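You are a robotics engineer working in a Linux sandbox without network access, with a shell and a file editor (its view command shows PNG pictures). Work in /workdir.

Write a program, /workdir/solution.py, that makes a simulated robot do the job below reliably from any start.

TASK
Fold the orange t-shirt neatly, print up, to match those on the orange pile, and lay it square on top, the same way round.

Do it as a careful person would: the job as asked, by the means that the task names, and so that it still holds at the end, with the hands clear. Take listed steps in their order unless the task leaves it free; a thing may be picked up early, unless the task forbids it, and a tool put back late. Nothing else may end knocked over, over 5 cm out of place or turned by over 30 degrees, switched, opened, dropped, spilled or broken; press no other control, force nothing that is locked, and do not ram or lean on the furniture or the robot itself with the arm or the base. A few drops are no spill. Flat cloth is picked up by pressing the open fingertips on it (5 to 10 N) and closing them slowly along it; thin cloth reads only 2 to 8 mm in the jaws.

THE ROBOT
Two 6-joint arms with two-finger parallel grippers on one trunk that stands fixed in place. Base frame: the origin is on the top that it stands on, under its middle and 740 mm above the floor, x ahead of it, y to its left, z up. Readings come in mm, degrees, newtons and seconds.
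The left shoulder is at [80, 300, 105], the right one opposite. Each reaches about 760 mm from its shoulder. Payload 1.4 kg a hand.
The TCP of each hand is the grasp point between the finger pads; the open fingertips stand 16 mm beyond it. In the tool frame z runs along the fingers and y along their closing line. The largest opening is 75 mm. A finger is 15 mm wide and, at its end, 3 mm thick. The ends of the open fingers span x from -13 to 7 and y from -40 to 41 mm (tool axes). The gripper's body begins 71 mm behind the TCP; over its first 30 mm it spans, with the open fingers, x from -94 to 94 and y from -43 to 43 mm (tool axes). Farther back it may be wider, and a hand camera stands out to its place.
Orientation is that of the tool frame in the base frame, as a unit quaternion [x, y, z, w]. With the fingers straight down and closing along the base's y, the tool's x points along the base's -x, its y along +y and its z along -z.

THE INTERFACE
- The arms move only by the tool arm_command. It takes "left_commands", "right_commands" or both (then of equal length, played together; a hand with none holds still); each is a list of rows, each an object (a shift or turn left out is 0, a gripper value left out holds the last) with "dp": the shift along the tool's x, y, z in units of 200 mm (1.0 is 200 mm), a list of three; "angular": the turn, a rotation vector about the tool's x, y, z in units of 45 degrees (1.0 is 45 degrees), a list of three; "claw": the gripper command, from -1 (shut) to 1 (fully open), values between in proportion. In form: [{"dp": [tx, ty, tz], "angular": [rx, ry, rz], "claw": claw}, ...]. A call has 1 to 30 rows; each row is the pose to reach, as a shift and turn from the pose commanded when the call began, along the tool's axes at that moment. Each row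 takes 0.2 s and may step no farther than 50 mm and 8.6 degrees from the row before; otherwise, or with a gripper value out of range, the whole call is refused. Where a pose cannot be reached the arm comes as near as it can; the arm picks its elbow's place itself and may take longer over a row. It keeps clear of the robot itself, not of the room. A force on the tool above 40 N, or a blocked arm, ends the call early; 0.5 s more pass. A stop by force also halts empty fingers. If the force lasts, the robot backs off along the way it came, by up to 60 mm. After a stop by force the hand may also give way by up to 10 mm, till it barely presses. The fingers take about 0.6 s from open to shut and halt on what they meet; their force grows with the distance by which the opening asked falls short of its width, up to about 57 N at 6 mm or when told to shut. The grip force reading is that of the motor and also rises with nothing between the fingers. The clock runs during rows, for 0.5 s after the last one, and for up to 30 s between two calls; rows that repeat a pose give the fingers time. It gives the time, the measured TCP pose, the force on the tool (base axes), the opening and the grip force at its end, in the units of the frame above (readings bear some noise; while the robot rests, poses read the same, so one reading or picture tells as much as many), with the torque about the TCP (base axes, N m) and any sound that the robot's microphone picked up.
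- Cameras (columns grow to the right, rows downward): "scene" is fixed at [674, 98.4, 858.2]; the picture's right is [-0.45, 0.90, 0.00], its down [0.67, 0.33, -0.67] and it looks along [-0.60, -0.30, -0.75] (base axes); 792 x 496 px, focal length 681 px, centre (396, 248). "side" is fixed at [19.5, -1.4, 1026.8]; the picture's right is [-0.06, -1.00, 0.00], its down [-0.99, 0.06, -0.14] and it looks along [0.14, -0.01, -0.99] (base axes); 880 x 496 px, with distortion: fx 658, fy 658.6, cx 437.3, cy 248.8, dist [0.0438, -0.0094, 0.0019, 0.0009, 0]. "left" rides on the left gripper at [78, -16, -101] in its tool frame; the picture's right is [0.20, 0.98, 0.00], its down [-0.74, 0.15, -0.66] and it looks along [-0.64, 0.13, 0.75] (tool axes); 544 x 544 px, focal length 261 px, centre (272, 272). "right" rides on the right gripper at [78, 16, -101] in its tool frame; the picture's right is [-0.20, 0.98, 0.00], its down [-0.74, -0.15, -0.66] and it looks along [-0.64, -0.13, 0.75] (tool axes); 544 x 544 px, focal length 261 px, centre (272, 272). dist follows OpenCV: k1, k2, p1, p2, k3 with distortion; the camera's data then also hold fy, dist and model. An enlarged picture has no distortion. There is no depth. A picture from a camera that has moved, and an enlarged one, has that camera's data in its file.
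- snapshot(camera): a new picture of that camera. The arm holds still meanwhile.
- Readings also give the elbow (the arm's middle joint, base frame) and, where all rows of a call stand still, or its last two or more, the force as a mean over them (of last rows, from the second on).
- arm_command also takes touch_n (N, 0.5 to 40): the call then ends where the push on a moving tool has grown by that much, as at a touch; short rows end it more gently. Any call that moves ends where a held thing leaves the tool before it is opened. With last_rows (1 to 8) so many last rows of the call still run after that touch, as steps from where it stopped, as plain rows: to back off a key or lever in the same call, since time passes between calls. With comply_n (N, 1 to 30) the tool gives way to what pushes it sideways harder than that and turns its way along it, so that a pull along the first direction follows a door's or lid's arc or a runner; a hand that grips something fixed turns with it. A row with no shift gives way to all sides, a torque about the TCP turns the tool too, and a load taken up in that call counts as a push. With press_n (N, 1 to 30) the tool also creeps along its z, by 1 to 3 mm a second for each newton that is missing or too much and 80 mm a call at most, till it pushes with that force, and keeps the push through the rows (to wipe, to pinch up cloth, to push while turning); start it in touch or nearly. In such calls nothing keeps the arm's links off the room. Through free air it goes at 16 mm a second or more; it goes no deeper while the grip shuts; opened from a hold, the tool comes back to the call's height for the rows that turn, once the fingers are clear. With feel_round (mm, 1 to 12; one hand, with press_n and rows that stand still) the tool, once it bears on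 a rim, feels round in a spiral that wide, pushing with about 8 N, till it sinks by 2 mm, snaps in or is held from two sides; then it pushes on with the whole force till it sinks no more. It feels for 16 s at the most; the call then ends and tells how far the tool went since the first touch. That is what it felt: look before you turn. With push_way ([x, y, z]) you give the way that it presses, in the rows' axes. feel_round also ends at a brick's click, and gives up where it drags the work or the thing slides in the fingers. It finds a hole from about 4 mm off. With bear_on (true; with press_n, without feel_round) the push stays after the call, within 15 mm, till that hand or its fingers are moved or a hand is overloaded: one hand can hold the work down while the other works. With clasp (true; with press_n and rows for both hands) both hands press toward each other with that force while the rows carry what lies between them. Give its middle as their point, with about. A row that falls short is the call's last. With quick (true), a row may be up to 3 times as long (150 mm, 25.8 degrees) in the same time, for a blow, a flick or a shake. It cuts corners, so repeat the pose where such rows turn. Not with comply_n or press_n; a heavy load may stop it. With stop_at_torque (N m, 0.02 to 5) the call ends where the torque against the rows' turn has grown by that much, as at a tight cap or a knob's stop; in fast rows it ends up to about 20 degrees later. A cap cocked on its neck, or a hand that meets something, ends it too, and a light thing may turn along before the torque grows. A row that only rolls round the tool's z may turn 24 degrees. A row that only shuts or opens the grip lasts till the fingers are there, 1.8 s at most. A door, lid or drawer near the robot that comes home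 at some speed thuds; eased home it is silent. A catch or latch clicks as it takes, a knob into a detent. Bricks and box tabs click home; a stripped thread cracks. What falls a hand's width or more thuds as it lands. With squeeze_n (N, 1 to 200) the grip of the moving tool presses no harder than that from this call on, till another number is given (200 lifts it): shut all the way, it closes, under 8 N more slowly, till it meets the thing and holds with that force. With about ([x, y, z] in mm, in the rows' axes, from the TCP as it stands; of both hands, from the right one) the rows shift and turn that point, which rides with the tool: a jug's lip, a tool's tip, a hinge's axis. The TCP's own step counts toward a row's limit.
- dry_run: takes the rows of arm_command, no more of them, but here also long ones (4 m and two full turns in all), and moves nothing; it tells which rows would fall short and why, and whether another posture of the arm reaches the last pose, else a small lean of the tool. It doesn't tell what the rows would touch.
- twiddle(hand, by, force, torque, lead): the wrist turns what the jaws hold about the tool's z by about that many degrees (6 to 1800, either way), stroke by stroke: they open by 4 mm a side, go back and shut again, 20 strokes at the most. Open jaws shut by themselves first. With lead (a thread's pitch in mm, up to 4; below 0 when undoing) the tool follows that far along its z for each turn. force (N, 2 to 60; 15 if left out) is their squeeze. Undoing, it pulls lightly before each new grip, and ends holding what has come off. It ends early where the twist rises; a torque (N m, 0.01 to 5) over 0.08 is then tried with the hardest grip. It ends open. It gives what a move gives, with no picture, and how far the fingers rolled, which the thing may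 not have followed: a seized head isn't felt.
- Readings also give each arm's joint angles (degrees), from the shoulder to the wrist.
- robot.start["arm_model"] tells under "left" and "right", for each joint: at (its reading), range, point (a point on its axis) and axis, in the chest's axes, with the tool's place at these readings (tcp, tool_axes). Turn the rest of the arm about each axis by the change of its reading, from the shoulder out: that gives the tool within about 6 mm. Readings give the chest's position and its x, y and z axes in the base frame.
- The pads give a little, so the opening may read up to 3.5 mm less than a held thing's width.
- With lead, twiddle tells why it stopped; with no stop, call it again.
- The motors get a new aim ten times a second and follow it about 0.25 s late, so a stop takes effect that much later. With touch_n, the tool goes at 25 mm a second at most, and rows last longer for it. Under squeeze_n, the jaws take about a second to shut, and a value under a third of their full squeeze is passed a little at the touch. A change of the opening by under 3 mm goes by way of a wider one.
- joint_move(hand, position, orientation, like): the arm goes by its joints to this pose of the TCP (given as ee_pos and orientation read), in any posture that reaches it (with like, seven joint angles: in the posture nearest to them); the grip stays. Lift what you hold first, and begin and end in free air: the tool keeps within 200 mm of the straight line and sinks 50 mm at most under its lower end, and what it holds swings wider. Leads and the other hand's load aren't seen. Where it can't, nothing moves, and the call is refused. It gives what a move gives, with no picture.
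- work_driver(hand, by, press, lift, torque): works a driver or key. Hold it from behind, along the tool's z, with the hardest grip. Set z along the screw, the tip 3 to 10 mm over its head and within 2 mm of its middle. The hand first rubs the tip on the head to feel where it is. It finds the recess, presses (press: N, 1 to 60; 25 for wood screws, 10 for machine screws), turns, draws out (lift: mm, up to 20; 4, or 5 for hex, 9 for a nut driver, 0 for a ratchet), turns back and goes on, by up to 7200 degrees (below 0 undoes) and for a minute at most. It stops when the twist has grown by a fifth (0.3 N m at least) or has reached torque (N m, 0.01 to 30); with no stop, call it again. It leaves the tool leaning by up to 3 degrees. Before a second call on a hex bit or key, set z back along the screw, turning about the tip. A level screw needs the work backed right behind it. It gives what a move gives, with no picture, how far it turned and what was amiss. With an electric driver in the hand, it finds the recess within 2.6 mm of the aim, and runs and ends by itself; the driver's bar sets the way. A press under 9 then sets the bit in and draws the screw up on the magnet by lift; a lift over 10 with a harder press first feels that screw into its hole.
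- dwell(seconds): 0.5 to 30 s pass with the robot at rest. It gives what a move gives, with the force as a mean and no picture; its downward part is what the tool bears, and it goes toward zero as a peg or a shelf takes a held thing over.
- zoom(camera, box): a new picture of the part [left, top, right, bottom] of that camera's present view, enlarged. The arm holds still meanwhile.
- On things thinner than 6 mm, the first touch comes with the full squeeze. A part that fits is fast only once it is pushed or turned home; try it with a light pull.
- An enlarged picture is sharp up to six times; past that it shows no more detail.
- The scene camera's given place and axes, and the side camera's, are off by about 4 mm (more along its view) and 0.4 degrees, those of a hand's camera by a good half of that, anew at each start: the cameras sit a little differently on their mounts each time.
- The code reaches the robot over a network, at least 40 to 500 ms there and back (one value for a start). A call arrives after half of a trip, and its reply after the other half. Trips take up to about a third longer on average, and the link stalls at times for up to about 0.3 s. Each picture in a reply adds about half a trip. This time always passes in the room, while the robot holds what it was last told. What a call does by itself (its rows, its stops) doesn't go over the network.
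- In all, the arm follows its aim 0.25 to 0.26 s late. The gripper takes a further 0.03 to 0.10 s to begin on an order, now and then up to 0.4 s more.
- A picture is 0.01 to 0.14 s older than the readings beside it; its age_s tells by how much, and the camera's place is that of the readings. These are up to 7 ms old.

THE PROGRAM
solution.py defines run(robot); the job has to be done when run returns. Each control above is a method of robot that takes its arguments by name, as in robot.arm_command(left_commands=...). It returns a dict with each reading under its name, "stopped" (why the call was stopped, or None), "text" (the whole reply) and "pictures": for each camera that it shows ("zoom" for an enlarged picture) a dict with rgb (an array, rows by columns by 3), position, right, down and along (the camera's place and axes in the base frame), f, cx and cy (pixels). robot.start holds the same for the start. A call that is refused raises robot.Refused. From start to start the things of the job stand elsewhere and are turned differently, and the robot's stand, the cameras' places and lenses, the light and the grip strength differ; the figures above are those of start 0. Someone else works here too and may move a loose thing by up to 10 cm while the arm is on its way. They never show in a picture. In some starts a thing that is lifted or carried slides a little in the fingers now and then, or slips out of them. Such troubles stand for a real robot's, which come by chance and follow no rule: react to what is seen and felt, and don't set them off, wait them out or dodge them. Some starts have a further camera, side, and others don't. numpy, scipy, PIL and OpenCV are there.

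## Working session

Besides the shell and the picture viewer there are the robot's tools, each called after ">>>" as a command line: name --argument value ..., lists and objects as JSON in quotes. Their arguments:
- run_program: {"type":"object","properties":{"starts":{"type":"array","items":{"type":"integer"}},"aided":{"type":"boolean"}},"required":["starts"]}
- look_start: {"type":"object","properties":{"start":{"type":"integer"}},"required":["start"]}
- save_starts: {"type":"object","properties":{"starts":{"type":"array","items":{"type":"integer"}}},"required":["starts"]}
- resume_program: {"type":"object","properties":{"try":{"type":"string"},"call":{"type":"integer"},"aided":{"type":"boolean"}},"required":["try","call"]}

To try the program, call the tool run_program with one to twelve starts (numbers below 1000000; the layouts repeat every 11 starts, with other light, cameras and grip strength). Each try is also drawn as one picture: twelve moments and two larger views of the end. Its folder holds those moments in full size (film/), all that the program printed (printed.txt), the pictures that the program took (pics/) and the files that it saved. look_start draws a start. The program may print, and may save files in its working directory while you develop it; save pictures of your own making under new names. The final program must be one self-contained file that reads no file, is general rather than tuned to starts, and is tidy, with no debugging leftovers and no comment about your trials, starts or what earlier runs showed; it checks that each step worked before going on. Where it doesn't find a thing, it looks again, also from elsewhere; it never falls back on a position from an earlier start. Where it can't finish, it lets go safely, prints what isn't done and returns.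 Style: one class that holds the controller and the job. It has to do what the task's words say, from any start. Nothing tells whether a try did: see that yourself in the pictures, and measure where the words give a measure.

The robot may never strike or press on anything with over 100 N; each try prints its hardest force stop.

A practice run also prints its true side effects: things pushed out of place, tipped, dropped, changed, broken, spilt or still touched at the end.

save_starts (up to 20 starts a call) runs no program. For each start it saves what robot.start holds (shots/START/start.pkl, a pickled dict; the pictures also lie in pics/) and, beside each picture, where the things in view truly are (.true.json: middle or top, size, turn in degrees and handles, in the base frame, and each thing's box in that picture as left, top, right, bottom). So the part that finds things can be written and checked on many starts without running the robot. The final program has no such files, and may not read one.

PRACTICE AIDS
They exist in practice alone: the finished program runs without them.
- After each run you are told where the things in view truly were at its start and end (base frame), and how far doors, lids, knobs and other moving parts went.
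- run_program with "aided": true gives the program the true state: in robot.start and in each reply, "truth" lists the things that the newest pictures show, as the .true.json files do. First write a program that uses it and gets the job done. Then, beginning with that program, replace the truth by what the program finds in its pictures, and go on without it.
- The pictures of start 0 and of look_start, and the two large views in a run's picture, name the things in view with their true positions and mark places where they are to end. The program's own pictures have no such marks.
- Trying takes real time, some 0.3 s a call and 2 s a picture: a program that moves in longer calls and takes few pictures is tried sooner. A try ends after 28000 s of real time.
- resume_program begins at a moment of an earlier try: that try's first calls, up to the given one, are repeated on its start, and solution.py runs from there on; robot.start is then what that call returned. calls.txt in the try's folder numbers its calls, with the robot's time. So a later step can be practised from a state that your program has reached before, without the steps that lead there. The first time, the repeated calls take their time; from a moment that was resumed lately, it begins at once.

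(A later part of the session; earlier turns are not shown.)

```bash
cd /workdir; sed -n 1,320p src/d_job.py
```

```text
    # ------------------------------------------------------- spreading the shirt

    def pinch_tip(self, view, tip, hands=HANDS):
        """Pinch a tip with the hand that suits it best; gives that hand, or None after a miss."""
        grip = self.grip_at(view, tip)
        return next(iter(self.pinch_any(*({hand: grip} for hand in hands)) or [None]))

    def draw_out(self, hand):
        """Let the shirt hang from one hand, then trail it across the table."""
        def to(x, y, z):
            at = [x, SIDE[hand] * y, z]
            return {hand: {'at': at, 'yaw': self.outward(hand, at), 'lean': 0}}

        self.move(to(290, 50, 350), to(290, -30, 600))
        self.move(to(290, -30, 490), to(290, -30, 610), to(290, -30, 490), to(290, -30, 600), quick=True)
        self.move(to(270, -170, 540), to(310, 290, 60))

    def take_ends(self, view, tip):
        """Take the shirt by a tip and by the end that then hangs lowest; false where that fails."""
        hand = self.pinch_tip(view, tip)
        for again in (True, True, False):
            if not hand:
                return False
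            self.draw_out(hand)
            for _ in range(2):
                view = self.look()
                distance = np.linalg.norm(view['points'] - self.pose(hand)[0][:2], axis=1)
                other = self.pinch_tip(view, view['points'][np.argmax(distance)], [OTHER[hand]])
                if other:
                    break
            if other and distance.max() > (400 if again else 250):
                return True
            self.release([hand])
            hand = other
        self.release()
        return False

    def hang_up(self, height, creased=False):
        """Raise the held edge level in front of the robot, pull it taut and shake the shirt out; gives its length.

        For a crease the hands turn along with it; else they face ahead. Hands in each other's way come abreast first.
        """
        left, right = (self.aim[hand][:2] for hand in HANDS)
        span, turn = np.linalg.norm(left - right), wrap(heading(left - right) - 90)

        def leg(share, z):
            middle, goals = (1 - share) * (left + right) / 2 + share * np.array([385, 0]), {}
            for hand in HANDS:
                at = np.r_[middle + SIDE[hand] * span / 2 * towards(90 + (1 - share) * turn), z]
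                at[0] = np.clip(at[0], 150 + .35 * z, self.wall - 70)
                yaw = self.aim[hand][3] - (share * turn if creased else min(1.5 * share, 1) * self.aim[hand][3])
                goals[hand] = {'at': at, 'yaw': self.rolled(hand, at, yaw), 'lean': [0, -10 * SIDE[hand] * creased]}
            return goals

        rising = [leg(.1, 200), leg(.4, height - 100), leg(.7, height), leg(1, height)]
        if abs(turn) > 40 and not self.passable(*rising):
            self.travel(leg(.7, 90))
            rising = [leg(.8, 200), leg(1, height - 100), leg(1, height)]
        self.move(*rising)
        if not all(map(self.holds, HANDS)):
            raise RuntimeError('the shirt slipped from a hand')
        while span < 620:
            span += 40
            self.move({hand: {'at': [385, SIDE[hand] * span / 2, height]} for hand in HANDS})
            reached = self.pose('left')[0][1] - self.pose('right')[0][1]
            if span - reached > 20:
                break
        self.move(*({hand: {'at': [x, SIDE[hand] * (reached + 8) / 2, height]} for hand in HANDS}
                    for x in (310, 420, 310, 385)), quick=True)
        return reached + 8

    def lay_down(self, span, path, turn=0):
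        """Take the hands, side by side and turned by an angle, through places for the middle between them."""
        apart = np.r_[span / 2 * towards(90 + turn), 0]
        self.move(*({hand: {'at': (at := middle + SIDE[hand] * apart), 'yaw': self.rolled(hand, at, self.aim[hand][3] + turn)}
                     for hand in HANDS} for middle in path))

    def lay_across(self):
        """Hang the shirt up from both hands and lay it down towards the robot; true where a short edge is held."""
        span = self.hang_up(540)
        short = span < 375
        hang, far = (460, min(self.edge - 5, self.wall - 80, 500)) if short else (370, min(self.limit, 500))
        near = (115 if far > 460 else 100) + np.clip(span - 350, 0, 200) * .55
        middle = (far + near) / 2 if short else near
        height, slack = hang - (far - middle), max(hang - 50 - (far - near), 0)
        self.lay_down(span, [(far, 0, hang + 60), (far, 0, hang), (middle, 0, max(height, 50)),
                             (middle, 0, max(height - slack, 50)), (near, 0, 50)])
        return short

    def better_grip(self, view):
        """With the shirt laid down in both hands, take one step towards holding both hem corners.

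        A hem that lies free is taken at once; a free hem corner pairs with the one that is held;
        holding both sleeves frees the hem. False where no such grip was got.
        """
        ends = {hand: self.pose(hand)[0][:2] for hand in HANDS}
        hem = self.find_hem(view)
        if hem:
            self.release(rest=False)
            return self.pinch_hem(view, hem)
        sleeve, corner = self.find_sleeve(view), self.find_corner(view, ends)
        tip = sleeve[0] if sleeve else view['points'][np.argmax(view['points'][:, 0])]
        hand = min(HANDS, key=lambda h: np.linalg.norm(ends[h] - (sleeve[1] if sleeve else tip)))
        if sleeve and np.linalg.norm(ends[hand] - tip) > 310:
            hand = OTHER[hand]
        elif corner and not (sleeve and np.linalg.norm(corner[0] - tip) < 60):
            tip, hand = corner[0], OTHER[corner[1]]
        elif tip[0] < ends[hand][0] + 90:
            return False
        self.release([hand], rest=False)
        return bool(self.pinch_tip(view, tip, [hand]))

    def pinch_hem(self, view, corners):
        corners = sorted(corners, key=lambda corner: -corner[1])
        return bool(self.pinch_any({hand: self.grip_at(view, corner) for hand, corner in zip(HANDS, corners)}))

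    def open_out(self, attempt):
        """Work round the shirt till it lies flat with its hem in both hands; gives its lie and the view, or None."""
        view = self.look()
        hem, sleeve = self.find_hem(view), self.find_sleeve(view)
        outermost = view['points'][np.argmax(view['points'] @ towards(70 * np.sin(2.4 * attempt)))]
        if self.pinch_hem(view, hem) if hem else self.take_ends(view, sleeve[0] if sleeve and attempt else outermost):
            for _ in range(7):
                short = self.lay_across()
                view = self.look()
                lie, slack, body, sleeves = self.fit_pattern(view, 180)
                if short and body < 32 and sleeves < 72 and slack < 100:
                    return lie, view
                if not self.better_grip(view):
                    break
            self.release()
        return None

    # ----------------------------------------------------------------- folding

    def find_middle(self):
        """Let go of a shirt that lies print up; gives the view, its lie and the pattern points at which to halve it."""
        self.release()
        view = self.look()
        lie = self.read_lie(view, 180)
        across, along = self.in_pattern(lie, view['points']).T
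        sides = np.percentile(across[np.abs(along - MIDDLE - 15) < 10], [1, 99])
        self.note('sides', lie, sides)
        if np.abs(np.abs(sides) - HEM[0]).max() > 45:
            raise RuntimeError('the shirt does not lie flat')
        return view, lie, np.c_[sides + [30, -30], [MIDDLE + self.lower[True]] * 2]

    def turn_hem_up(self, lie):
        """Lay the hem of a shirt that lies face down on its collar; gives the view, its lie and points on the fold."""
        lie = np.r_[min(lie[0], self.edge + 45), lie[1:]]  # What hangs over the table's edge is not seen at its length.
        places = [np.minimum(np.r_[self.on_table(lie, (0, 19 + 2 * self.lower[False] + back)), z], [self.wall - 60, np.inf, np.inf]) for back, z in HEM_UP]
        self.lay_down(self.aim['left'][1] - self.aim['right'][1], places, wrap(lie[2] - 180))
        self.release()
        view = self.look(10)
        slope, bottom, _ = self.find_fold(view, lie)
        self.note('fold', lie, slope, bottom)
        self.stage('over', self.on_table(lie, (0, 120)), 270)
        if abs(bottom - HEM[1] / 2) > 35 or abs(slope) > .15:
            raise RuntimeError('the hem did not come to lie on the collar')
        return view, lie, [(across, bottom - 7 + slope * across) for across in (-130, 130)]

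    def halve(self, lie, view):
        """Hang the flat shirt up by its middle and lay it print up, with its lower half under; gives it as measure does."""
        face_up = self.find_flask(view) is not None
        view, lie, points = self.find_middle() if face_up else self.turn_hem_up(lie)
        spots = sorted(self.on_table(lie, points), key=lambda spot: -spot[1])
        if not self.pinch_any({hand: (spot, lie[2] + 90) for hand, spot in zip(HANDS, spots)},
                              play=10, least=dict.fromkeys(HANDS, TWO_LAYERS), view=view):
            raise RuntimeError('the middle could not be pinched')
        down = 180 * face_up  # The hands lay it down away from the side that bears the print.
        span, way = self.hang_up(330, creased=True), towards(down)[0] * self.hem_side
        centre = np.array([min(310, self.limit - 135 - 30 * towards(down)[0]), 60 * way])
        turn = 25 * way  # Aslant, so that both hands get at its side.
        self.lay_down(span, [np.r_[centre + (120 - back) * towards(down + turn), z] for back, z in HALVING], turn)
        self.release()
        return self.measure(down + turn, face_up)

    def measure(self, down, face_up=None):
        """The shirt folded in half, with its fold roughly towards `down`: the view of it, its pose and its length.

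        Just after the fold, with the way up that it lay before, a miss is kept in mind for the next time.
        """
        view = self.look(10)
        lie = self.read_lie(view, down)
        flask = self.on_table(lie, (0, FLASK_DOWN))
        for _ in range(3):
            slope, bottom, waviness = self.find_fold(view, lie)
            down = lie[2] + np.degrees(np.arctan(slope))
            lie = np.r_[flask - FLASK_DOWN * towards(down), down]
        across, along = self.in_pattern(lie, view['points']).T
        top = np.percentile(along[np.abs(across) < 75], .3)
        self.note('measured', lie, top, bottom, waviness, across.min(), across.max(),
                  'tops', np.int_([along[np.abs(across - middle) < 3].min(initial=999) for middle in range(-160, 161, 20)]))
        self.stage('half', self.on_table(lie, (0, 120)), 270)
        if face_up is not None and waviness < 8:
            self.lower[face_up] += np.clip(.6 * (MIDDLE - 5 - bottom), -15, 15)
        if not (-22 < bottom - top - FOLDED_LENGTH < 16 and -32 < top < 12 and waviness < 8):
            raise RuntimeError('the shirt did not fold neatly in half')
        return {'view': view, 'pose': np.r_[self.on_table(lie, (0, (top + bottom) / 2)), wrap(down + 180)],
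                'length': bottom - top, 'flask': FLASK_DOWN - (top + bottom) / 2}

    def take_side(self, half, side, target):
        """Pinch both ends of the fold line on the shirt's left (1) or right side, so that it can be turned to a pose.

        Gives the hold: the line's middle with the collar's heading, and each hand's place along the line,
        the cloth that it has to spare across it, its error of aim and its yaw.
        """
        line, last = (np.r_[self.on_packet(pose, (0, side * SIDE_FOLD)), pose[2]] for pose in (half['pose'], target))
        ends = dict(zip(HANDS[::-self.hem_side], (half['length'] / 2 - 41, 18 - half['length'] / 2)))
        grips = {}
        for hand, end in ends.items():
            rolls = np.array([pose[2] - self.outward(hand, self.on_packet(pose, (end, 0))) for pose in (line, last)])
            back = min(0, 180, key=lambda back: (np.abs(wrap(rolls + back)) * [1.2, 1]).max())
            grips[hand] = self.on_packet(line, (end, 0)), line[2] + back
        pinched = self.pinch_any(grips, lift=20, play=10, backs=[0], view=half['view'],
                                 least=dict(zip(ends, (FOUR_LAYERS, TWO_LAYERS))))
        if not pinched:
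            raise RuntimeError('the side could not be pinched')
        hold = {'line': line, 'side': side}
        for hand, (error, jaw) in pinched.items():
            at, axes = self.pose(hand)
            along, across = self.in_packet(line, (at + 14 * axes[:, 2])[:2] + error)
            hold[hand] = {'along': along, 'spare': side * across - (jaw - JAW) / 2,
                          'error': self.in_packet(line, line[:2] + error), 'yaw': self.aim[hand][3] - line[2]}
        self.note('hold', hold)
        return hold

    def stop(self, hold, line, z, upright, error=0):
        """The hands' (place, yaw) for holding the shirt's side along a line.

        `upright` is how nearly the cloth hangs, and `error` the share of the hands' error at the pinch that is left.
        """
        stop = {}
        for hand in HANDS:
            grip = hold[hand]
            place = np.array([grip['along'] + (1 - error) * 5 * np.sign(grip['along']), (1 - upright) * hold['side'] * grip['spare']])
            tip = np.r_[self.on_packet(line, place - error * grip['error']), z + upright * grip['spare']]
            stop[hand] = tip, self.rolled(hand, tip, grip['yaw'] + line[2])
        return stop

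    def follow(self, legs):
        """Carry the cloth in both hands leg by leg, making up for the arms' sag but not for the cloth's pull."""
        for leg in legs:
            along = unit(leg['left']['at'] - leg['right']['at'])
            pull = (self.lag('left') - self.lag('right')) @ along / 2 * along
            self.move({**{hand: {**leg[hand], 'at': leg[hand]['at'] + [.7, .7, 1] * (self.lag(hand) - SIDE[hand] * pull)}
                          for hand in HANDS}, 'step': 25})
            if not all(map(self.holds, HANDS)):
                raise RuntimeError('the shirt slipped from a hand')

    def amend(self, leg, hold, target, error):
        """A leg that makes up for the shirt's error on the pile: half by the hands' places, half by the cloth let down."""
        amended = {}
        for hand, goal in leg.items():
            along, across = -error[:2] - np.radians(error[2]) * np.array([-hold['side'] * SIDE_FOLD, hold[hand]['along']])
            hung = min((goal['at'][2] - PILE_TOP) / 200, 1) / 2
            shift = np.r_[self.on_packet(target, (along, (1 - hung) * across)) - target[:2], hung * hold['side'] * across]
            amended[hand] = {**goal, 'at': goal['at'] + .9 * shift}
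        return amended

    def fold_sides(self, hold, target, path, height=0, check=lambda: (0, None)):
        """Hang the shirt up by the held side and lay it at a pose: the other side first, then the body back over it.

        The held side's sleeve trails under the body. Before the hands let go, `check` tells the misfit and the error;
        where that is large, they take the shirt up again the way it came and lay it anew.
        """
        begin, side = hold['line'], hold['side']
        target = np.r_[target[:2], begin[2] + wrap(target[2] - begin[2])]
        lines = [(np.r_[self.on_packet(target, (0, side * (SIDE_FOLD - GATHERED - back))), target[2]], height + z, min(z / 200, 1))
                 for back, z in path + LETTING_GO]
        peeled, (first, top, _) = np.r_[self.on_packet(begin, (0, -side * 90)), begin[2]], lines[0]
        stops = [self.stop(hold, begin + k * (peeled - begin), z, k, 1)
                 for k, z in ((.2, 70), (.5, 130), (.8, 190), (1, 250), (1, 310), (1, 365))]
        stops += [self.stop(hold, peeled + k * (first - peeled), top, 1, 1 - k)
                  for k in np.linspace(0, 1, 2 + int(abs(target[2] - begin[2]) / 10))[:-1]]
        legs = self.keep_apart(stops + [self.stop(hold, *line) for line in lines])
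        lifting, laying = legs[:len(stops) + 1], legs[len(stops):]
        for enough in ENOUGH:
            *way, down, opening, away = laying
            self.move(*({**leg, 'step': 30} for leg in lifting))
            self.stage('hang', target, 300)
            self.follow(way + [down, down])
            self.stage('lay', target, 200)
            misfit, error = check()
            if misfit <= enough:
                break
            lifting, laying = way[::-1], [self.amend(leg, hold, target, error) for leg in laying]
            if not self.passable(*lifting, *laying):
                break
        self.move({**{hand: {'by': opening[hand]['at'] - down[hand]['at'], 'lean': opening[hand]['lean'], 'jaw': JAW} for hand in HANDS},
                   'rows': 4, 'slowly': True}, {**away, 'step': 15})
        self.release()

    def set_aside(self, half):
        """Lay the halved shirt sideways, off the pile's side, which leaves the middle of the table to the pile."""
        target = np.array([min(self.limit + 5, 450) - SIDE_FOLD, -155 * self.pile_side, -90 * self.hem_side])
        self.fold_sides(self.take_side(half, self.hem_side, target), target, ASIDE)
        return self.measure(target[2] + 180)

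    def prepare(self, attempt):
        """Get the shirt flat, folded in half and set aside; gives it as measure does, or None."""
        flat = self.open_out(attempt)
        return flat and self.set_aside(self.halve(*flat))

    # --------------------------------------------------------------- the pile

    @property
    def near_hand(self):
        return HANDS[self.pile_side < 0]

    @staticmethod
    def on_packet(pose, point):
        """A point (towards the collar, to the left of that) of a folded shirt at pose (x, y, heading of the collar)."""
        return pose[:2] + point[0] * towards(pose[2]) + point[1] * towards(pose[2] + 90)

    @staticmethod
    def in_packet(pose, points):
        return (points - pose[:2]) @ towards(pose[2] + np.array([0, 90])).T

    def beyond(self, pose, points):
```

```bash
cd /workdir; sed -n 321,640p src/d_job.py
```

```text
        """How far points lie outside a folded shirt at that pose."""
        return (np.abs(self.in_packet(pose, points)) - [FOLDED_LENGTH / 2, FOLDED_WIDTH / 2]).max(-1)

    def viewpoint(self, hand, centre, radius):
        """A goal from which the hand's camera sees a disc past the fingers, as nearly from above as may be."""
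        picture = self.robot.start['pictures'][hand]
        at, axes = (np.array(self.robot.start[hand + '_ee_pos']),
                    Rotation.from_quat(self.robot.start[hand + '_orientation']).as_matrix())
        mount = axes.T @ (picture['position'] - at)
        optics = axes.T @ np.array([picture[axis] for axis in ('right', 'down', 'along')]).T
        swing, reach, z, roll, tip, nod = (grid.ravel() for grid in np.meshgrid(
            self.outward(hand, centre) + np.arange(-45, 46, 15), np.arange(170, 421, 50), np.arange(220, 381, 40),
            np.arange(-100, 101, 25), np.arange(5, 56, 10), (0, -15, -30)))
        at = np.c_[BASE[hand][:2] + reach[:, None] * towards(swing), z]
        yaw = swing + roll
        lean = tip[:, None] * towards(swing) + nod[:, None] * towards(yaw)
        axes = tool_axes(yaw, lean)
        rim = np.c_[centre + radius * towards(np.arange(0, 360, 30)), np.full(12, 45)]
        eye = at + axes @ mount
        ray = (rim - eye[:, None]) @ (axes @ optics)
        column, row = (ray[..., k] / np.maximum(ray[..., 2], 1) * picture['f'] for k in (0, 1))
        outside = np.maximum.reduce([np.abs(column) - picture['cx'] + 15, -row - picture['cy'] + 15, row + 25]).max(1)
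        cost = 5 * np.maximum(outside, 0) + np.linalg.norm(eye[:, :2] - centre, axis=1) + .3 * z
        k = np.argmin(np.where(self.free(hand, at, axes), cost, np.inf))
        return {'at': at[k], 'yaw': yaw[k], 'lean': lean[k], 'jaw': 75}

    def overlook(self, hand, near, top, radius=185):
        """The folded shirt near a place, from above: its pose and its points as (towards the collar, left); or None."""
        self.swing(hand, self.viewpoint(hand, near, radius))
        picture = self.snapshot(hand)
        flask, collar, points = self.read_print(picture, near, top)
        if collar is None:
            return None
        pose, eye = np.r_[self.on_packet(np.r_[flask, collar], -FLASK), collar], np.asarray(picture['position'])
        return pose, self.in_packet(pose, points + (points - eye[:2]) * 14 / (eye[2] - top))  # The outline lies lower.

    def find_pile(self):
        """Look for the pile on both sides of the robot; it settles which way round the shirt is folded."""
        shown = sum(self.top_view(self.snapshot(camera), PILE_TOP)[0] * np.sign(MAP_Y) * (np.abs(np.abs(MAP_Y) - 550) < 130)
                    for camera in self.cameras).sum()
        for x, hand in product((170, 330, 60), sorted(HANDS, key=lambda hand: -SIDE[hand] * shown)):
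            found = self.overlook(hand, np.array([x, 530 * SIDE[hand]]), PILE_TOP, 230)
            self.swing(hand, self.resting(hand))
            if found and SIDE[hand] * found[0][1] > 300:
                self.pile, self.pile_side = found[0], SIDE[hand]
                self.hem_side = SIDE[hand] if abs(wrap(self.pile[2])) < 90 else -SIDE[hand]
                return True
        return False

    def locate_top(self, top):
        """The pile's uppermost shirt, as overlook gives it. Its print is also read from close by, where tilt does not tell."""
        hand, near, found = self.near_hand, self.pile[:2], None
        for radius, aside in ((185, 0), (215, 0), (250, 60), (250, -60)):
            found = self.overlook(hand, near + [aside, 0], top, radius) or found
            if found and np.linalg.norm(found[0][:2] - near) < 45:
                break
            near = found[0][:2] if found else near
        if not found:
            raise RuntimeError('the print on the pile does not show')
        flask = self.on_packet(found[0], FLASK)
        yaw = self.outward(hand, flask)
        self.swing(hand, {'at': np.r_[flask + 30 * towards(yaw), top + 60], 'yaw': yaw, 'lean': 0, 'jaw': 75})
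        close = self.read_print(self.snapshot(hand), flask, top)[0]
        if close is not None and np.linalg.norm(close - flask) < 55:
            found[0][:2] += close - flask
        return found

    def locate_pile(self):
        """Update the pile's pose; gives the points of all that is orange there."""
        seen, points = self.locate_top(self.top)
        collar = self.pile[2] + wrap(seen[2] - self.offset[2] - self.pile[2])
        self.pile = np.r_[self.on_packet(np.r_[seen[:2], collar], -self.offset), collar]
        return self.on_packet(seen, points.T[..., None])

    def stroke(self, pose, shift):
        """How the near hand slides the pile by a shift, its fingers square to a side and in line with the middle.

        Gives (cost, first goal, last place), with the fingertips at the height of the table.
        """
        hand, way, distance = self.near_hand, heading(shift), np.linalg.norm(shift)
        skew = wrap(way - pose[2], 90)
        half = (FOLDED_LENGTH if abs(wrap(way - pose[2], 180)) < 45 else FOLDED_WIDTH) / 2
        tips = pose[:2] + (np.linspace(-35, distance, 5) - (half + 8) / np.cos(np.radians(skew)))[:, None] * towards(way)
        foot = BASE[hand][:2] + np.array(list(product((-35, 35), np.arange(-100, 101, 25))))
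        room = self.beyond(pose, foot - np.linspace(0, 1, 11)[:, None, None] * shift).min(1)
        room = room.min() + max(25 - room[0], 0)
        far = pose[0] + shift[0] + np.abs(towards(pose[2])) @ [FOLDED_LENGTH / 2, FOLDED_WIDTH / 2]
        if shift[0] > 0 and far > min(self.wall - 12, self.edge + 60):
            return np.inf, None, None
        if room < 0 or cdist(tips, foot).min() < 70 or cdist(tips, BASE[hand][None, :2]).min() < 160:
            return np.inf, None, None
        tip, back = (grid.ravel() for grid in np.meshgrid(np.arange(-25, 6, 5.), (0, 180)))
        outward = self.outward(hand, tips[2])
        yaw, lean = outward + wrap(way - skew + back - outward), tip[:, None] * towards(way - skew)
        axes = np.repeat(tool_axes(yaw, lean), 5, 0)
        at = np.tile(np.c_[tips, np.zeros(5)], (len(yaw), 1)) - 16 * axes[:, :, 2]
        cost = ((tip - 4) / np.where(back, 9, 4)) ** 2 + (skew / 18) ** 2 + np.exp(3 - room / 6)
        cost[~self.free(hand, at + 8 * UP, axes).reshape(-1, 5).all(1)] = np.inf
        k = np.argmin(cost)
        return cost[k], {'at': at[5 * k], 'yaw': yaw[k], 'lean': lean[k], 'jaw': 75}, at[5 * k + 4]

    def next_stroke(self, goal):
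        """The shift that begins the best way of one or two strokes round the arm's foot to a pose; None where none helps."""
        start, offset = np.r_[self.pile[:2], goal[2]], goal[:2] - self.pile[:2]
        ways = towards(goal[2] + np.add.outer(np.arange(0, 360, 90), np.arange(-28, 29, 7)))
        routes = [[way * (way @ offset)] for way in ways.reshape(-1, 2) if way @ offset > 15]
        for side, turn in product(range(4), (1, 3)):
            for pair in map(np.array, product(ways[side], ways[(side + turn) % 4])):
                lengths = np.linalg.solve(pair.T, offset)
                if lengths.min() > 25:
                    routes.append(pair * lengths[:, None])
        best = (offset @ offset / 150, None)
        for shifts in routes:
            cost, pose = np.sum((offset - np.sum(shifts, 0)) ** 2) / 150, start
            for shift in shifts:
                if cost < best[0]:
                    cost += 2.5 + self.stroke(pose, shift)[0]
                    pose = pose + np.r_[shift, 0]
            if cost < best[0]:
                best = cost, shifts[0]
        return best[1]

    def feel_table(self, hand, goal):
        """Lower the fingertips to a goal on the table; gives the height that they read there, or None on the pile."""
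        above = goal['at'] + (self.top + 45) * UP
        self.swing(hand, {**goal, 'at': above})
        for height in sorted({self.top - 20, PILE_TOP - 20, 0}, reverse=True):
            self.move({hand: {'at': goal['at'] + height * UP}, 'step': 15})
            if self.lag(hand)[2] < -18:
                self.move({hand: {'at': above}})
                return None
        self.move({hand: {'by': -14 * UP}})
        return self.pose(hand)[0][2] - goal['at'][2]

    def push(self, begin, end):
        """Push the pile's lowest shirt along, with the open fingertips just clear of the table, where they would jam."""
        hand, way = self.near_hand, unit(end - begin['at'])
        for back in (0, 25):
            start = begin['at'] - back * way
            floor = self.feel_table(hand, {**begin, 'at': start})
            if floor is not None:
                break
        else:
            raise RuntimeError('the fingers came down on the pile')
        height = floor + 13
        self.move({hand: {'at': start + height * UP}})
        with suppress(RuntimeError):  # A stroke that is stopped is made up for by the next one.
            for at in np.linspace(start, end + 8 * way, 2 + int(np.linalg.norm(end - start) / 45))[1:]:
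                self.move({hand: {'at': at + height * UP}, 'step': 15})
                jammed = self.lag(hand) @ way > 28
                height = max(height + (3 if jammed else .5 * (floor + 7 + at[2] - self.pose(hand)[0][2])), floor + 9)
        self.move({hand: {'by': 5 * UP - 35 * way}}, {hand: {'by': (self.top + 35) * UP}})

    def slide_pile(self, goal):
        """Slide the pile as near to a pose as strokes bring it; gives its points as last seen."""
        points = self.locate_pile() if self.unsure else None
        for _ in range(9):
            shift = self.next_stroke(goal)
            if shift is None:
                break
            _, begin, end = self.stroke(np.r_[self.pile[:2], goal[2]], shift)
            left = shift * (.45 if np.linalg.norm(shift) > 215 else 0)  # A long way is checked midway.
            self.unsure = True
            self.push(begin, end - np.r_[left, 0])
            self.pile = np.r_[self.pile[:2] + shift - left, goal[2]]
            points = self.locate_pile()
        self.unsure = False
        self.swing(self.near_hand, self.resting(self.near_hand))
        return points

    def fetch_pile(self, half):
        """Slide the pile up to the halved shirt, where both hands reach it one behind the other."""
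        self.locate_pile()
        if self.home is None:
            self.home = self.pile
        x = 330 - .6 * self.pile_side * wrap(self.home[2], 180)
        places = [np.array([x, self.pile_side * y, self.home[2]]) for y in range(115, 201, 5)]
        cloth = half['view']['outline']
        self.slide_pile(next((place for place in places if self.beyond(place, cloth).min() > 45), places[-1]))

    def return_pile(self):
        """Slide the pile back to where it stood; true where it is there."""
        self.slide_pile(self.home)
        return np.linalg.norm(self.pile[:2] - self.home[:2]) < 35

    # ----------------------------------------------------------------- stacking

    def misfit(self, half, target, before, close=None):
        """How the folded shirt lies on the pile, whose outline was `before`: its worst measure in mm, and its error.

        The error is the (along, across, turn) by which it would best be moved back. `close` is the print's place
        as a hand saw it, and stands in where the fixed cameras see little of that.
        """
        pictures = [self.snapshot(camera) for camera in self.cameras]
        found = [(*self.place_print(picture, half, target), -picture['along'][2]) for picture in pictures]
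        off, share, _ = max(found, key=lambda one: one[1] * one[2] ** 2)
        if share < .35 and close is not None:
            off = close
        added = ndimage.binary_opening(self.top_view(pictures[0], EDGE_HEIGHT)[0] & ~before) & (np.abs(MAP_Y) < 380)
        points = self.in_packet(target, np.c_[MAP_X[added], MAP_Y[added]])

        def faults(error):
            moved = self.in_packet(error, points)
            reach = np.array([moved.max(0, initial=0), -moved.min(0, initial=0)])
            return np.r_[(off - error) * [1, 1, 2.1], np.maximum(reach - [FOLDED_LENGTH / 2, FOLDED_WIDTH / 2], 0).ravel()]

        weights = np.r_[[.4 + share] * 3, [1] * 4]
        error = optimize.least_squares(lambda error: faults(error) * weights, off + .5, loss='soft_l1', f_scale=25).x
        self.note('lie', off, share, faults(np.zeros(3)), error)
        return np.abs(faults(np.zeros(3))).max(), np.clip(error, [-30, -30, -12], [30, 30, 12])

    def sight_pile(self):
        """The pile's pose and its outline on the map by the first fixed camera, in whose measure the shirt is laid."""
        picture, pose = self.snapshot(self.cameras[0]), self.pile
        near = self.on_packet(pose, FLASK)
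        cloth, seen, _ = self.top_view(picture, EDGE_HEIGHT)
        flask, collar, _ = self.read_print(picture, near, PILE_TOP)
        if (collar is not None and np.linalg.norm(flask - near) < 35 and abs(wrap(collar - pose[2])) < 8
                and self.sample(seen, flask + 45 * towards(np.arange(0, 360, 20))).mean() > .8):
            pose = np.r_[self.on_packet(np.r_[flask, collar], -FLASK), collar]
        return pose, ndimage.binary_dilation(cloth, iterations=2) & (self.beyond(pose, np.dstack([MAP_X, MAP_Y])) < 40)

    def stack(self, half):
        """Fold the halved shirt's sides under as it is laid on the pile; gives its misfit."""
        self.fetch_pile(half)
        half = self.measure(half['pose'][2] + 180)
        target, before = self.sight_pile()
        self.note('target', target)
        self.fold_sides(self.take_side(half, -self.hem_side, target), target, STACKING, PILE_TOP,
                        lambda: self.misfit(half, target, before))
        seen, _ = self.locate_top(PACKET_TOP)
        self.swing(self.near_hand, self.resting(self.near_hand))
        self.top, self.offset = PACKET_TOP, np.r_[self.in_packet(self.pile, seen[:2]), wrap(seen[2] - self.pile[2])]
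        shift = self.in_packet(self.pile, self.on_packet(seen, FLASK)) + [half['flask'], 0]
        self.stage('laid', self.pile, 190)
        self.note('laid', self.offset, 'shift', shift)
        return self.misfit(half, target, before, np.r_[shift, self.offset[2]])[0]

    def clear_pile(self):
        """Take the shirt off the pile, or from beside it, and set it down in the middle of the table."""
        view = self.look()
        away = self.beyond(self.pile, view['points'])
        if away.max() > 90:
            hand = self.pinch_tip(view, view['points'][np.argmax(away)])
        else:
            grips = ({self.near_hand: (self.pile[:2], self.pile[2] + turn)} for turn in (0, 90))
            hand = self.pinch_any(*grips, height=PILE_TOP + 10) and self.near_hand
        if not hand:
            return False
        side = self.pile_side
        for at in (np.r_[self.aim[hand][:2], 250], [290, 100 * side, 560], [290, -60 * side, 560], [290, -170 * side, 430],
                   [290, -200 * side, 110]):
            self.move({hand: {'at': self.ahead(at), 'yaw': self.outward(hand, self.ahead(at)), 'lean': 0}})
        self.release([hand])
        self.top, self.offset, self.unsure = PILE_TOP, np.zeros(3), True
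        return True

    # ------------------------------------------------------------------ the job

    def stage(self, *a):
        pass

    note = stage

    def attempt(self, step, *arguments):
        """A step's result; where it goes wrong, the hands let go and return to rest, and the result is None."""
        try:
            return step(*arguments)
        except (RuntimeError, self.robot.Refused) as trouble:
            print('Trouble:', trouble)
            self.recover()
            return None

    def job(self):
        """Fold and stack the shirt, afresh where it does not come out right; gives what is left undone."""
        self.recover()
        self.survey_table()
        if not any(self.attempt(self.find_pile) for _ in range(2)):
            return 'the pile was not found, so the shirt is not folded'
        for tries_left in range(self.TRIES - 1, -1, -1):
            half = next(filter(None, (self.attempt(self.prepare, attempt) for attempt in range(8))), None)
            if not half:
                return 'the shirt could not be folded neatly and is not on the pile'
            misfit = self.attempt(self.stack, half)
            square = misfit is not None and misfit < 23
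            if not square and tries_left:
                any(self.attempt(self.clear_pile) for _ in range(3))
            if self.home is not None and not any(self.attempt(self.return_pile) for _ in range(3)):
                return 'the pile is not back in its place' + ('' if square else ', and the shirt is not square on it')
            if square:
                return None
        return 'the shirt does not lie square on the pile'

    TRIES = 4

    def run(self):
        try:
            undone = self.job()
        except (RuntimeError, self.robot.Refused) as trouble:
            undone = f'the work was broken off: {trouble}'
            with suppress(RuntimeError, self.robot.Refused):
                self.recover()
        print(f'Not done: {undone}.' if undone else 'The shirt lies folded on its pile.')


def run(robot):
    ShirtFolder(robot).run()
```

```bash
cd /workdir; cat src/z_dev.py; cat dev/mockx.py; cat dev/ta.py; cat dev/ed.py
```

```text
import os, pickle, time, traceback
ENOUGH=0,0,0,np.inf
class Spy:
    def __init__(s,robot): s.r=robot; s.start=robot.start; s.Refused=robot.Refused; s.n=0; s.f=open('log.txt','w'); s.t0=time.time(); s.truth=None; s.pile=None; s.piles={}; s.clock=0; s.note(robot.start)
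    def note(s,r):
        for t in r.get('truth') or []:
            if t['name']=='orange t-shirt': s.truth=t
            if t['name'].startswith('folded'): s.piles[t['centre'][2]>22]=t
            if t['name'].startswith('folded') and t['centre'][2]>22: s.pile=t
    def say(s,*a): print(*[np.round(x,1).tolist() if isinstance(x,(np.ndarray,float,np.floating)) else x for x in a],file=s.f,flush=True)
    def __getattr__(s,name):
        def call(**k):
            r=getattr(s.r,name)(**k); s.n+=1; s.note(r); s.clock=r.get('clock') or s.clock
            odd=[l[:260] for l in r['text'].split('\n') if not l.startswith(('left_','right_','left joints','right joints','stops so','chest','clock','truth'))]
            if name=='arm_command':
                import sys; fr=sys._getframe(); names=[]
                while fr: names.append(fr.f_code.co_name); fr=fr.f_back
                hs=[h for h in HANDS if h+'_commands' in k]
                s.say('#%d'%s.n,'/'.join([n for n in names if n not in('call','move','wrapped')][:2][::-1]),len(k[hs[0]+'_commands']),'t=%.0f/%.0f'%(s.clock,time.time()-s.t0),*['%s%s F%s w%s'%(h[0],np.int_(r[h+'_ee_pos']).tolist(),np.int_(r[h+'_contact_force']).tolist(),r[h+'_grip_width']) for h in hs],odd or '')
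            elif name not in('snapshot','zoom') and 'every row' not in r['text']: s.say('#%d'%s.n,name,odd)
            return r
        return call
class Dev(ShirtFolder):
    def px(s,p): return int((860-p[1])/2),int((680-p[0])/2)
    def flush(s):
        if getattr(s,'im',None) is not None: cv2.imwrite(s.imname,s.im[20:330,230:630])
    def look(s,*a):
        import sys; v=super().look(*a); r=s.robot; who=sys._getframe(1).f_code.co_name
        s.im=np.ascontiguousarray(v['rgb'][...,::-1]); s.imname='v%03d_%s.png'%(r.n,who)
        if r.truth:
            for p,t in zip(r.truth['own_corners']+[r.truth['neck']],'HHSSN'): cv2.putText(s.im,t,(s.px(p)[0]-3,s.px(p)[1]+3),0,0.3,(255,255,255),1)
            r.say('   T',np.int_(r.truth['own_corners']).tolist(),np.int_(r.truth['neck']).tolist(),r.truth['lies_open'],r.truth['top_z'])
        r.say('   look',who,'area',v['mask'].sum()*4,'print',v['print'].sum())
        pickle.dump(dict(mask=np.packbits(v['mask']),seen=np.packbits(v['seen']),rgb=cv2.imencode('.jpg',v['rgb'],[1,97])[1],truth=r.truth,edge=s.edge,wall=s.wall),open(s.imname[:-3]+'pkl','wb'))
        s.flush(); return v
    def fit_pattern(s,v,down):
        lie,k,b,sl=super().fit_pattern(v,down); s.robot.say('   fit',down,lie,float(k),float(b),float(sl))
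        if b<55:
            P=np.vstack([PATTERN[::-1]*[-1,1],PATTERN]); P=P-np.outer(P[:,1]>260,[0,k])
            cv2.polylines(s.im,[np.array([s.px(p) for p in s.on_table(lie,P)])],False,(0,255,0),1); cv2.putText(s.im,'%.0f %.0f %.0f'%(k,b,sl),(470,45),0,.7,(0,255,255),1); s.flush()
        return lie,k,b,sl
    def pinch_any(s,*c,**k):
        for g in c[0].values(): cv2.circle(s.im,s.px(g[0]),6,(255,255,0),2)
        s.flush(); o=super().pinch_any(*c,**k)
        if not o: s.robot.say('   NOPINCH',c)
        return o
    def hang_up(s,*a,**k):
        if s.robot.clock>s.t0+s.limit_t and a[0]>500 or s.robot.clock>s.t0+s.limit_t+150: raise TimeoutError
        o=super().hang_up(*a,**k); s.robot.say('   span',o)
        if a[0]<500: cv2.imwrite('z%03d_hang.jpg'%s.robot.n,s.snapshot('scene')['rgb'][...,::-1]); s.robot.say('   STAGE mid',s.robot.truth)
        return o
    limit_t=300
    def pinch(s,goals,*a):
        ok=super().pinch(goals,*a); s.robot.say('   PINCH',ok,*[(h,np.int_(g['at'][:2]).tolist(),int(g.get('yaw',0)),np.int_(g.get('lean',0)).tolist()) for h,g in goals.items()]); return ok
    def stage(s,name,pose,half):
        if name=='hang' and s.home is None: return
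        s.closeup(name,pose,half,50 if name in('hang','zed','laid') else 10); s.robot.say('   STAGE',name,s.robot.truth)
    def note(s,*a):
        s.robot.say('   NOTE',*a); s.robot.say('   slabs',s.slabs(),'believed',s.pile)
    def slabs(s): return [np.int_(np.r_[t['centre'][:2],wrap(t['yaw']+90)]).tolist() for k,t in sorted(s.robot.piles.items())]
    def read_print(s,p,near,top):
        o=super().read_print(p,near,top); n=s.robot.n; cv2.imwrite('h%03d.jpg'%n,p['rgb'][...,::-1]); pickle.dump(dict(p=p,near=near,top=top,piles=s.robot.piles,truth=s.robot.truth,pose={h:s.pose(h) for h in HANDS}),open('h%03d.pkl'%n,'wb'))
        s.robot.say('   read',o[0],o[1],o[2] is not None and len(o[2])*4); return o
    def aim_error(s,hand,view,spot):
        snap=s.snapshot; p=snap(hand); s.snapshot=lambda c:p; o=super().aim_error(hand,view,spot); del s.snapshot; n=s.robot.n
        cv2.imwrite('a%03d.jpg'%n,p['rgb'][...,::-1]); pickle.dump(dict(p=p,mask=view['mask'],spot=spot,hand=hand,pose={h:s.pose(h) for h in HANDS}),open('a%03d.pkl'%n,'wb')); s.robot.say('   aim',hand,o); return o
    def return_pile(s):
        return True if s.SKIP else super().return_pile()
    SKIP=False
    def locate_pile(s,*a):
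        o=super().locate_pile(*a); s.robot.say('   located',s.pile,'slabs',s.slabs()); return o
    def push(s,b,e):
        w=unit((e-b['at'])[:2]); s.robot.say('   push',int(heading(w)),int(np.linalg.norm(e-b['at'])-35),'skew',int(wrap(heading(w)-s.pile[2],90)),'lean',int(round(np.linalg.norm(b['lean'])*np.sign(b['lean']@w))),'from',s.pile); super().push(b,e)
    def next_stroke(s,goal):
        s.robot.say('   route',goal); return super().next_stroke(goal)
    def feel_table(s,*a):
        o=super().feel_table(*a); s.robot.say('   floor',o); return o
    def attempt(s,step,*a):
        try: return step(*a)
        except (RuntimeError,s.robot.Refused) as e:
            s.robot.say('   TROUBLE',step.__name__,str(e)[:200]); print('Trouble %.0f:'%s.robot.clock,step.__name__,str(e)[:100]); s.recover()
    TRIES=2
    def closeup(s,name,c,half=200,z=10):
        for cam in s.cameras:
            p=s.robot.start['pictures'][cam]; P=np.array([[c[0]+i*half,c[1]+j*half,z] for i in(-1,1) for j in(-1,1)]); u,v,_=s.project(p,P); h,w=p['rgb'].shape[:2]
            box=[int(max(u.min(),0)),int(max(v.min(),0)),int(min(u.max(),w)),int(min(v.max(),h))]
            if box[2]-box[0]>40 and box[3]-box[1]>40:
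                q=s.robot.zoom(camera=cam,box=box)['pictures']['zoom']; nm='z%03d_%s_%s'%(s.robot.n,name,cam); cv2.imwrite(nm+'.jpg',q['rgb'][...,::-1],[1,97])
                pickle.dump(dict(p={k:v for k,v in q.items() if k!='rgb'},pose={h:s.pose(h) for h in HANDS},truth=s.robot.truth,piles=s.robot.piles,pile=s.pile),open(nm+'.pkl','wb'))
    def job(s):
        s.t0=s.robot.start['clock']
        if s.t0>100:
            s.rest_joints={h:[0,25,0,75,80,90,0] for h in HANDS}
            return s.resumed()
        o=super().job(); s.closeup('end',s.pile,190,50); print('t',s.robot.clock); return o
    def stack(s,half):
        o=super().stack(half); s.robot.say('   MISFIT',o); print('misfit',round(o,1),'at',int(s.robot.clock))
        return min(o,0)
    def misfit(s,*a):
        o=super().misfit(*a); print('lie',round(o[0]),np.int_(o[1])); return o
    def out_of_the_way(s,*a):
        o=super().out_of_the_way(*a)
        if o: s.robot.say('   DETOUR',o)
        return o
    def find_pile(s):
        o=super().find_pile()
        s.robot.say('edge',s.edge,s.wall,s.pile,s.pile_side,s.hem_side); return o
def run(robot):
    spy=Spy(robot)
    if 'left' not in (robot.start.get('pictures') or {}) or 'scene' not in robot.start['pictures']:
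        spy.start=dict(robot.start); spy.start['pictures']={c:spy.snapshot(camera=c)['pictures'][c] for c in('side','scene','left','right')}
    try: Dev(spy).run()
    except TimeoutError: print('out of time')
    except Exception: print(traceback.format_exc()[-700:])
"""kinematic check of the whole job"""
exec(open('/workdir/dev/mock.py').read().split("def front(")[0])
np.set_printoptions(precision=1,suppress=True,legacy='1.25')
C=ShirtFolder
fmt=lambda g:[(h,np.int_(v['at']).tolist(),int(v['yaw']),np.int_(v['lean']).tolist()) for h,v in g.items()]
ka=C.keep_apart
def keep_apart(s,stops):
    o=ka(s,stops); B={h:solve_arm(h,np.array([g[h]['at'] for g in o]),tool_axes(np.array([g[h]['yaw'] for g in o]),np.array([g[h]['lean'] for g in o])))[1] for h in HANDS}
    print('   ka',len(o),'gap',int(np.diag(arm_gaps(B['left'],B['right'])).min()),'lean',[int(max(np.linalg.norm(g[h]['lean']) for g in o)) for h in HANDS],fmt(o[-1])); return o
C.keep_apart=keep_apart
pi=C.pinch
def pinch(s,g,*a): print('   pinch',fmt(g),'gap',int(arm_gaps(*(solve_arm(h,*(p[None] for p in s.sent[h]))[1] for h in HANDS))[0,0])); return pi(s,g,*a)
C.pinch=pinch
def whole(edge,wall,pile,down,verbose,tilt=0,back=True,front=True):
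    r,F=make(edge,wall,verbose); F.limit=edge-(12 if wall>1e4 else 56)
    T=dict(pile=np.array(pile,float),err=np.array([4,-8,2.]),top=None)
    F.snapshot=lambda c:dict(position=np.array([0,0,1e5])); F.top_view=lambda p,h:(MAP_Y*pile[1]>0,);F.aim_error=lambda h,v,sp:-.8*F.aim[h][4:6]; ft=F.feel_table; F.feel_table=lambda h,g:(ft(h,g),5)[1]
    def rp(p,near,top):
        P=T['pile'] if T['top'] is None else np.r_[F.on_packet(T['pile'],T['top']),T['pile'][2]+T['top'][2]]
        return F.on_packet(P,FLASK),P[2],F.on_packet(P,np.array(list(product((-122,0,122),(-107,107)))).T[...,None])
    F.read_print=rp; pu=F.push
    def push(b,e):
        w=unit((e-b['at'])[:2]); d=np.linalg.norm(e-b['at'])-35; print('   push',int(heading(w)),int(d),'skew',int(wrap(heading(w)-F.pile[2],90)),'lean',int(round(np.linalg.norm(b['lean'])*np.sign(b['lean']@w))),'yaw',int(b['yaw']),'from',F.pile); pu(b,e); T['pile'][:2]+=d*w
    F.push=push
    F.look=lambda *a:poly(F.on_table(T['lie'],T['shape'])); F.read_lie=lambda v,d:T['lie'].copy()
    F.find_pile()
    if 'H' in os.environ: F.HX,F.HY,F.HT=map(float,os.environ['H'].split())
    far=min(edge-5,wall-80,500)
    r.span=340; assert F.pinch_any({'left':([F.limit-10,150],-135),'right':([F.limit-10,-150],135)}); F.lay_across()
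    T['lie']=np.array([far+(20 if down else 45),20,180+tilt]); T['shape']=full; r.span=300
    F.find_flask=lambda v:(1 if down else None)
    ld=F.lay_down
    def lay_down(span,path,turn=0):
        ld(span,path,turn)
        if path[0][2]<200: T['shape']=clip(-999,999,240); return
        d=down+turn+tilt/2; T['lie']=np.r_[path[-1][:2]-224*towards(d),d]; T['shape']=clip(-999,999,244)
    F.lay_down=lay_down; fs=F.fold_sides
    def fold_sides(hold,target,path,height=0,*c):
        o=fs(hold,target,path,height,*c); T['lie']=np.r_[F.on_packet(target,(122,0)),target[2]+180]; T['shape']=clip(*sorted((105*hold['side'],-170*hold['side'])),244)*[-1,1]*[-1,1]
        if height: P=target+T['err']; T['top']=np.r_[F.in_packet(T['pile'],P[:2]),P[2]-T['pile'][2]]
        return o
    F.fold_sides=fold_sides; M=iter([(30,np.array([10,-15,6.])),(20,np.array([10,-5,-3.])),(5,None),(5,None)]); F.misfit=lambda *a:next(M); F.sight_pile=lambda:(F.pile,None)
    half=F.halve(T['lie'].copy(),None); print('  half',half['pose'],half['length'],half['flask'])
    half=F.set_aside(half); print('  aside',half['pose'],half['view']['points'].min(0),half['view']['points'].max(0))
    if back:
        F.RELAY=float(os.environ.get('RELAY',20))
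        print('  stack',F.stack(half),F.pile); print('  back',F.return_pile(),T['pile'],int(r.t))
if __name__=='__main__':
    import traceback
    for i in map(int,os.environ.get('ONLY','0 1 2 3 4 5 6 7 8 9 10').split()):
        for down in map(int,os.environ.get('DOWN','180').split()):
            print('==',i,PILES[i],down)
            try: whole(*PILES[i],down,bool(os.environ.get('V')),float(os.environ.get('TILT',0)),not os.environ.get('FRONT'))
            except (RuntimeError,AssertionError) as e: print('ERR',traceback.format_exc()[-500:])
import sys,pickle,numpy as np,cv2
exec(''.join(open('/workdir/src/'+f).read() for f in ('a_head.py','b_motion.py','c_vision.py','d_job.py')))
out=[]
for f in sys.argv[1:]:
    d=pickle.load(open(f,'rb')); s=ShirtFolder.__new__(ShirtFolder); s.pose=lambda h:d['pose'][h]; s.snapshot=lambda c:d['p']
    m=d['mask']; H=10
    view={'height':H,'outside':CELL*(ndimage.distance_transform_edt(~m)-ndimage.distance_transform_edt(m))}
    e=s.aim_error(d['hand'],view,d['spot']); rim=s.rim(d['p'],H,d['spot'],90); _,_,rgb=s.top_view(d['p'],H)
    im=cv2.resize(np.ascontiguousarray(rgb[...,::-1]),None,fx=3,fy=3); px=lambda p:(int((860-p[1])*1.5),int((680-p[0])*1.5))
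    cs=cv2.findContours(cv2.resize(m.astype('u1'),None,fx=3,fy=3),0,1)[0]; cv2.drawContours(im,cs,-1,(0,255,0),1)
    for p in rim: cv2.circle(im,px(p),1,(255,0,0),-1); cv2.circle(im,px(p+e/.8),0,(0,255,255),-1)
    cv2.circle(im,px(d['spot']),4,(255,255,255),1); c=px(d['spot']); im=cv2.copyMakeBorder(im,220,220,220,220,0)[c[1]:c[1]+440,c[0]:c[0]+440].copy()
    cv2.putText(im,'%s %s'%(f[-16:-4],np.int_(e)),(3,14),0,.5,(0,255,255),1); out.append(im)
n=4; out+=[out[0]*0]*(-len(out)%n)
cv2.imwrite('/workdir/v/m.jpg',np.vstack([np.hstack(out[i:i+n]) for i in range(0,len(out),n)]))
def sub(f,a,b):
    f='/workdir/src/'+f; s=open(f).read(); assert s.count(a)==1,(f,a,s.count(a)); open(f,'w').write(s.replace(a,b))
def between(f,a,b,new):
    f='/workdir/src/'+f; s=open(f).read(); i=s.index(a); j=s.index(b,i) if b else len(s); open(f,'w').write(s[:i]+new+s[j:])
```

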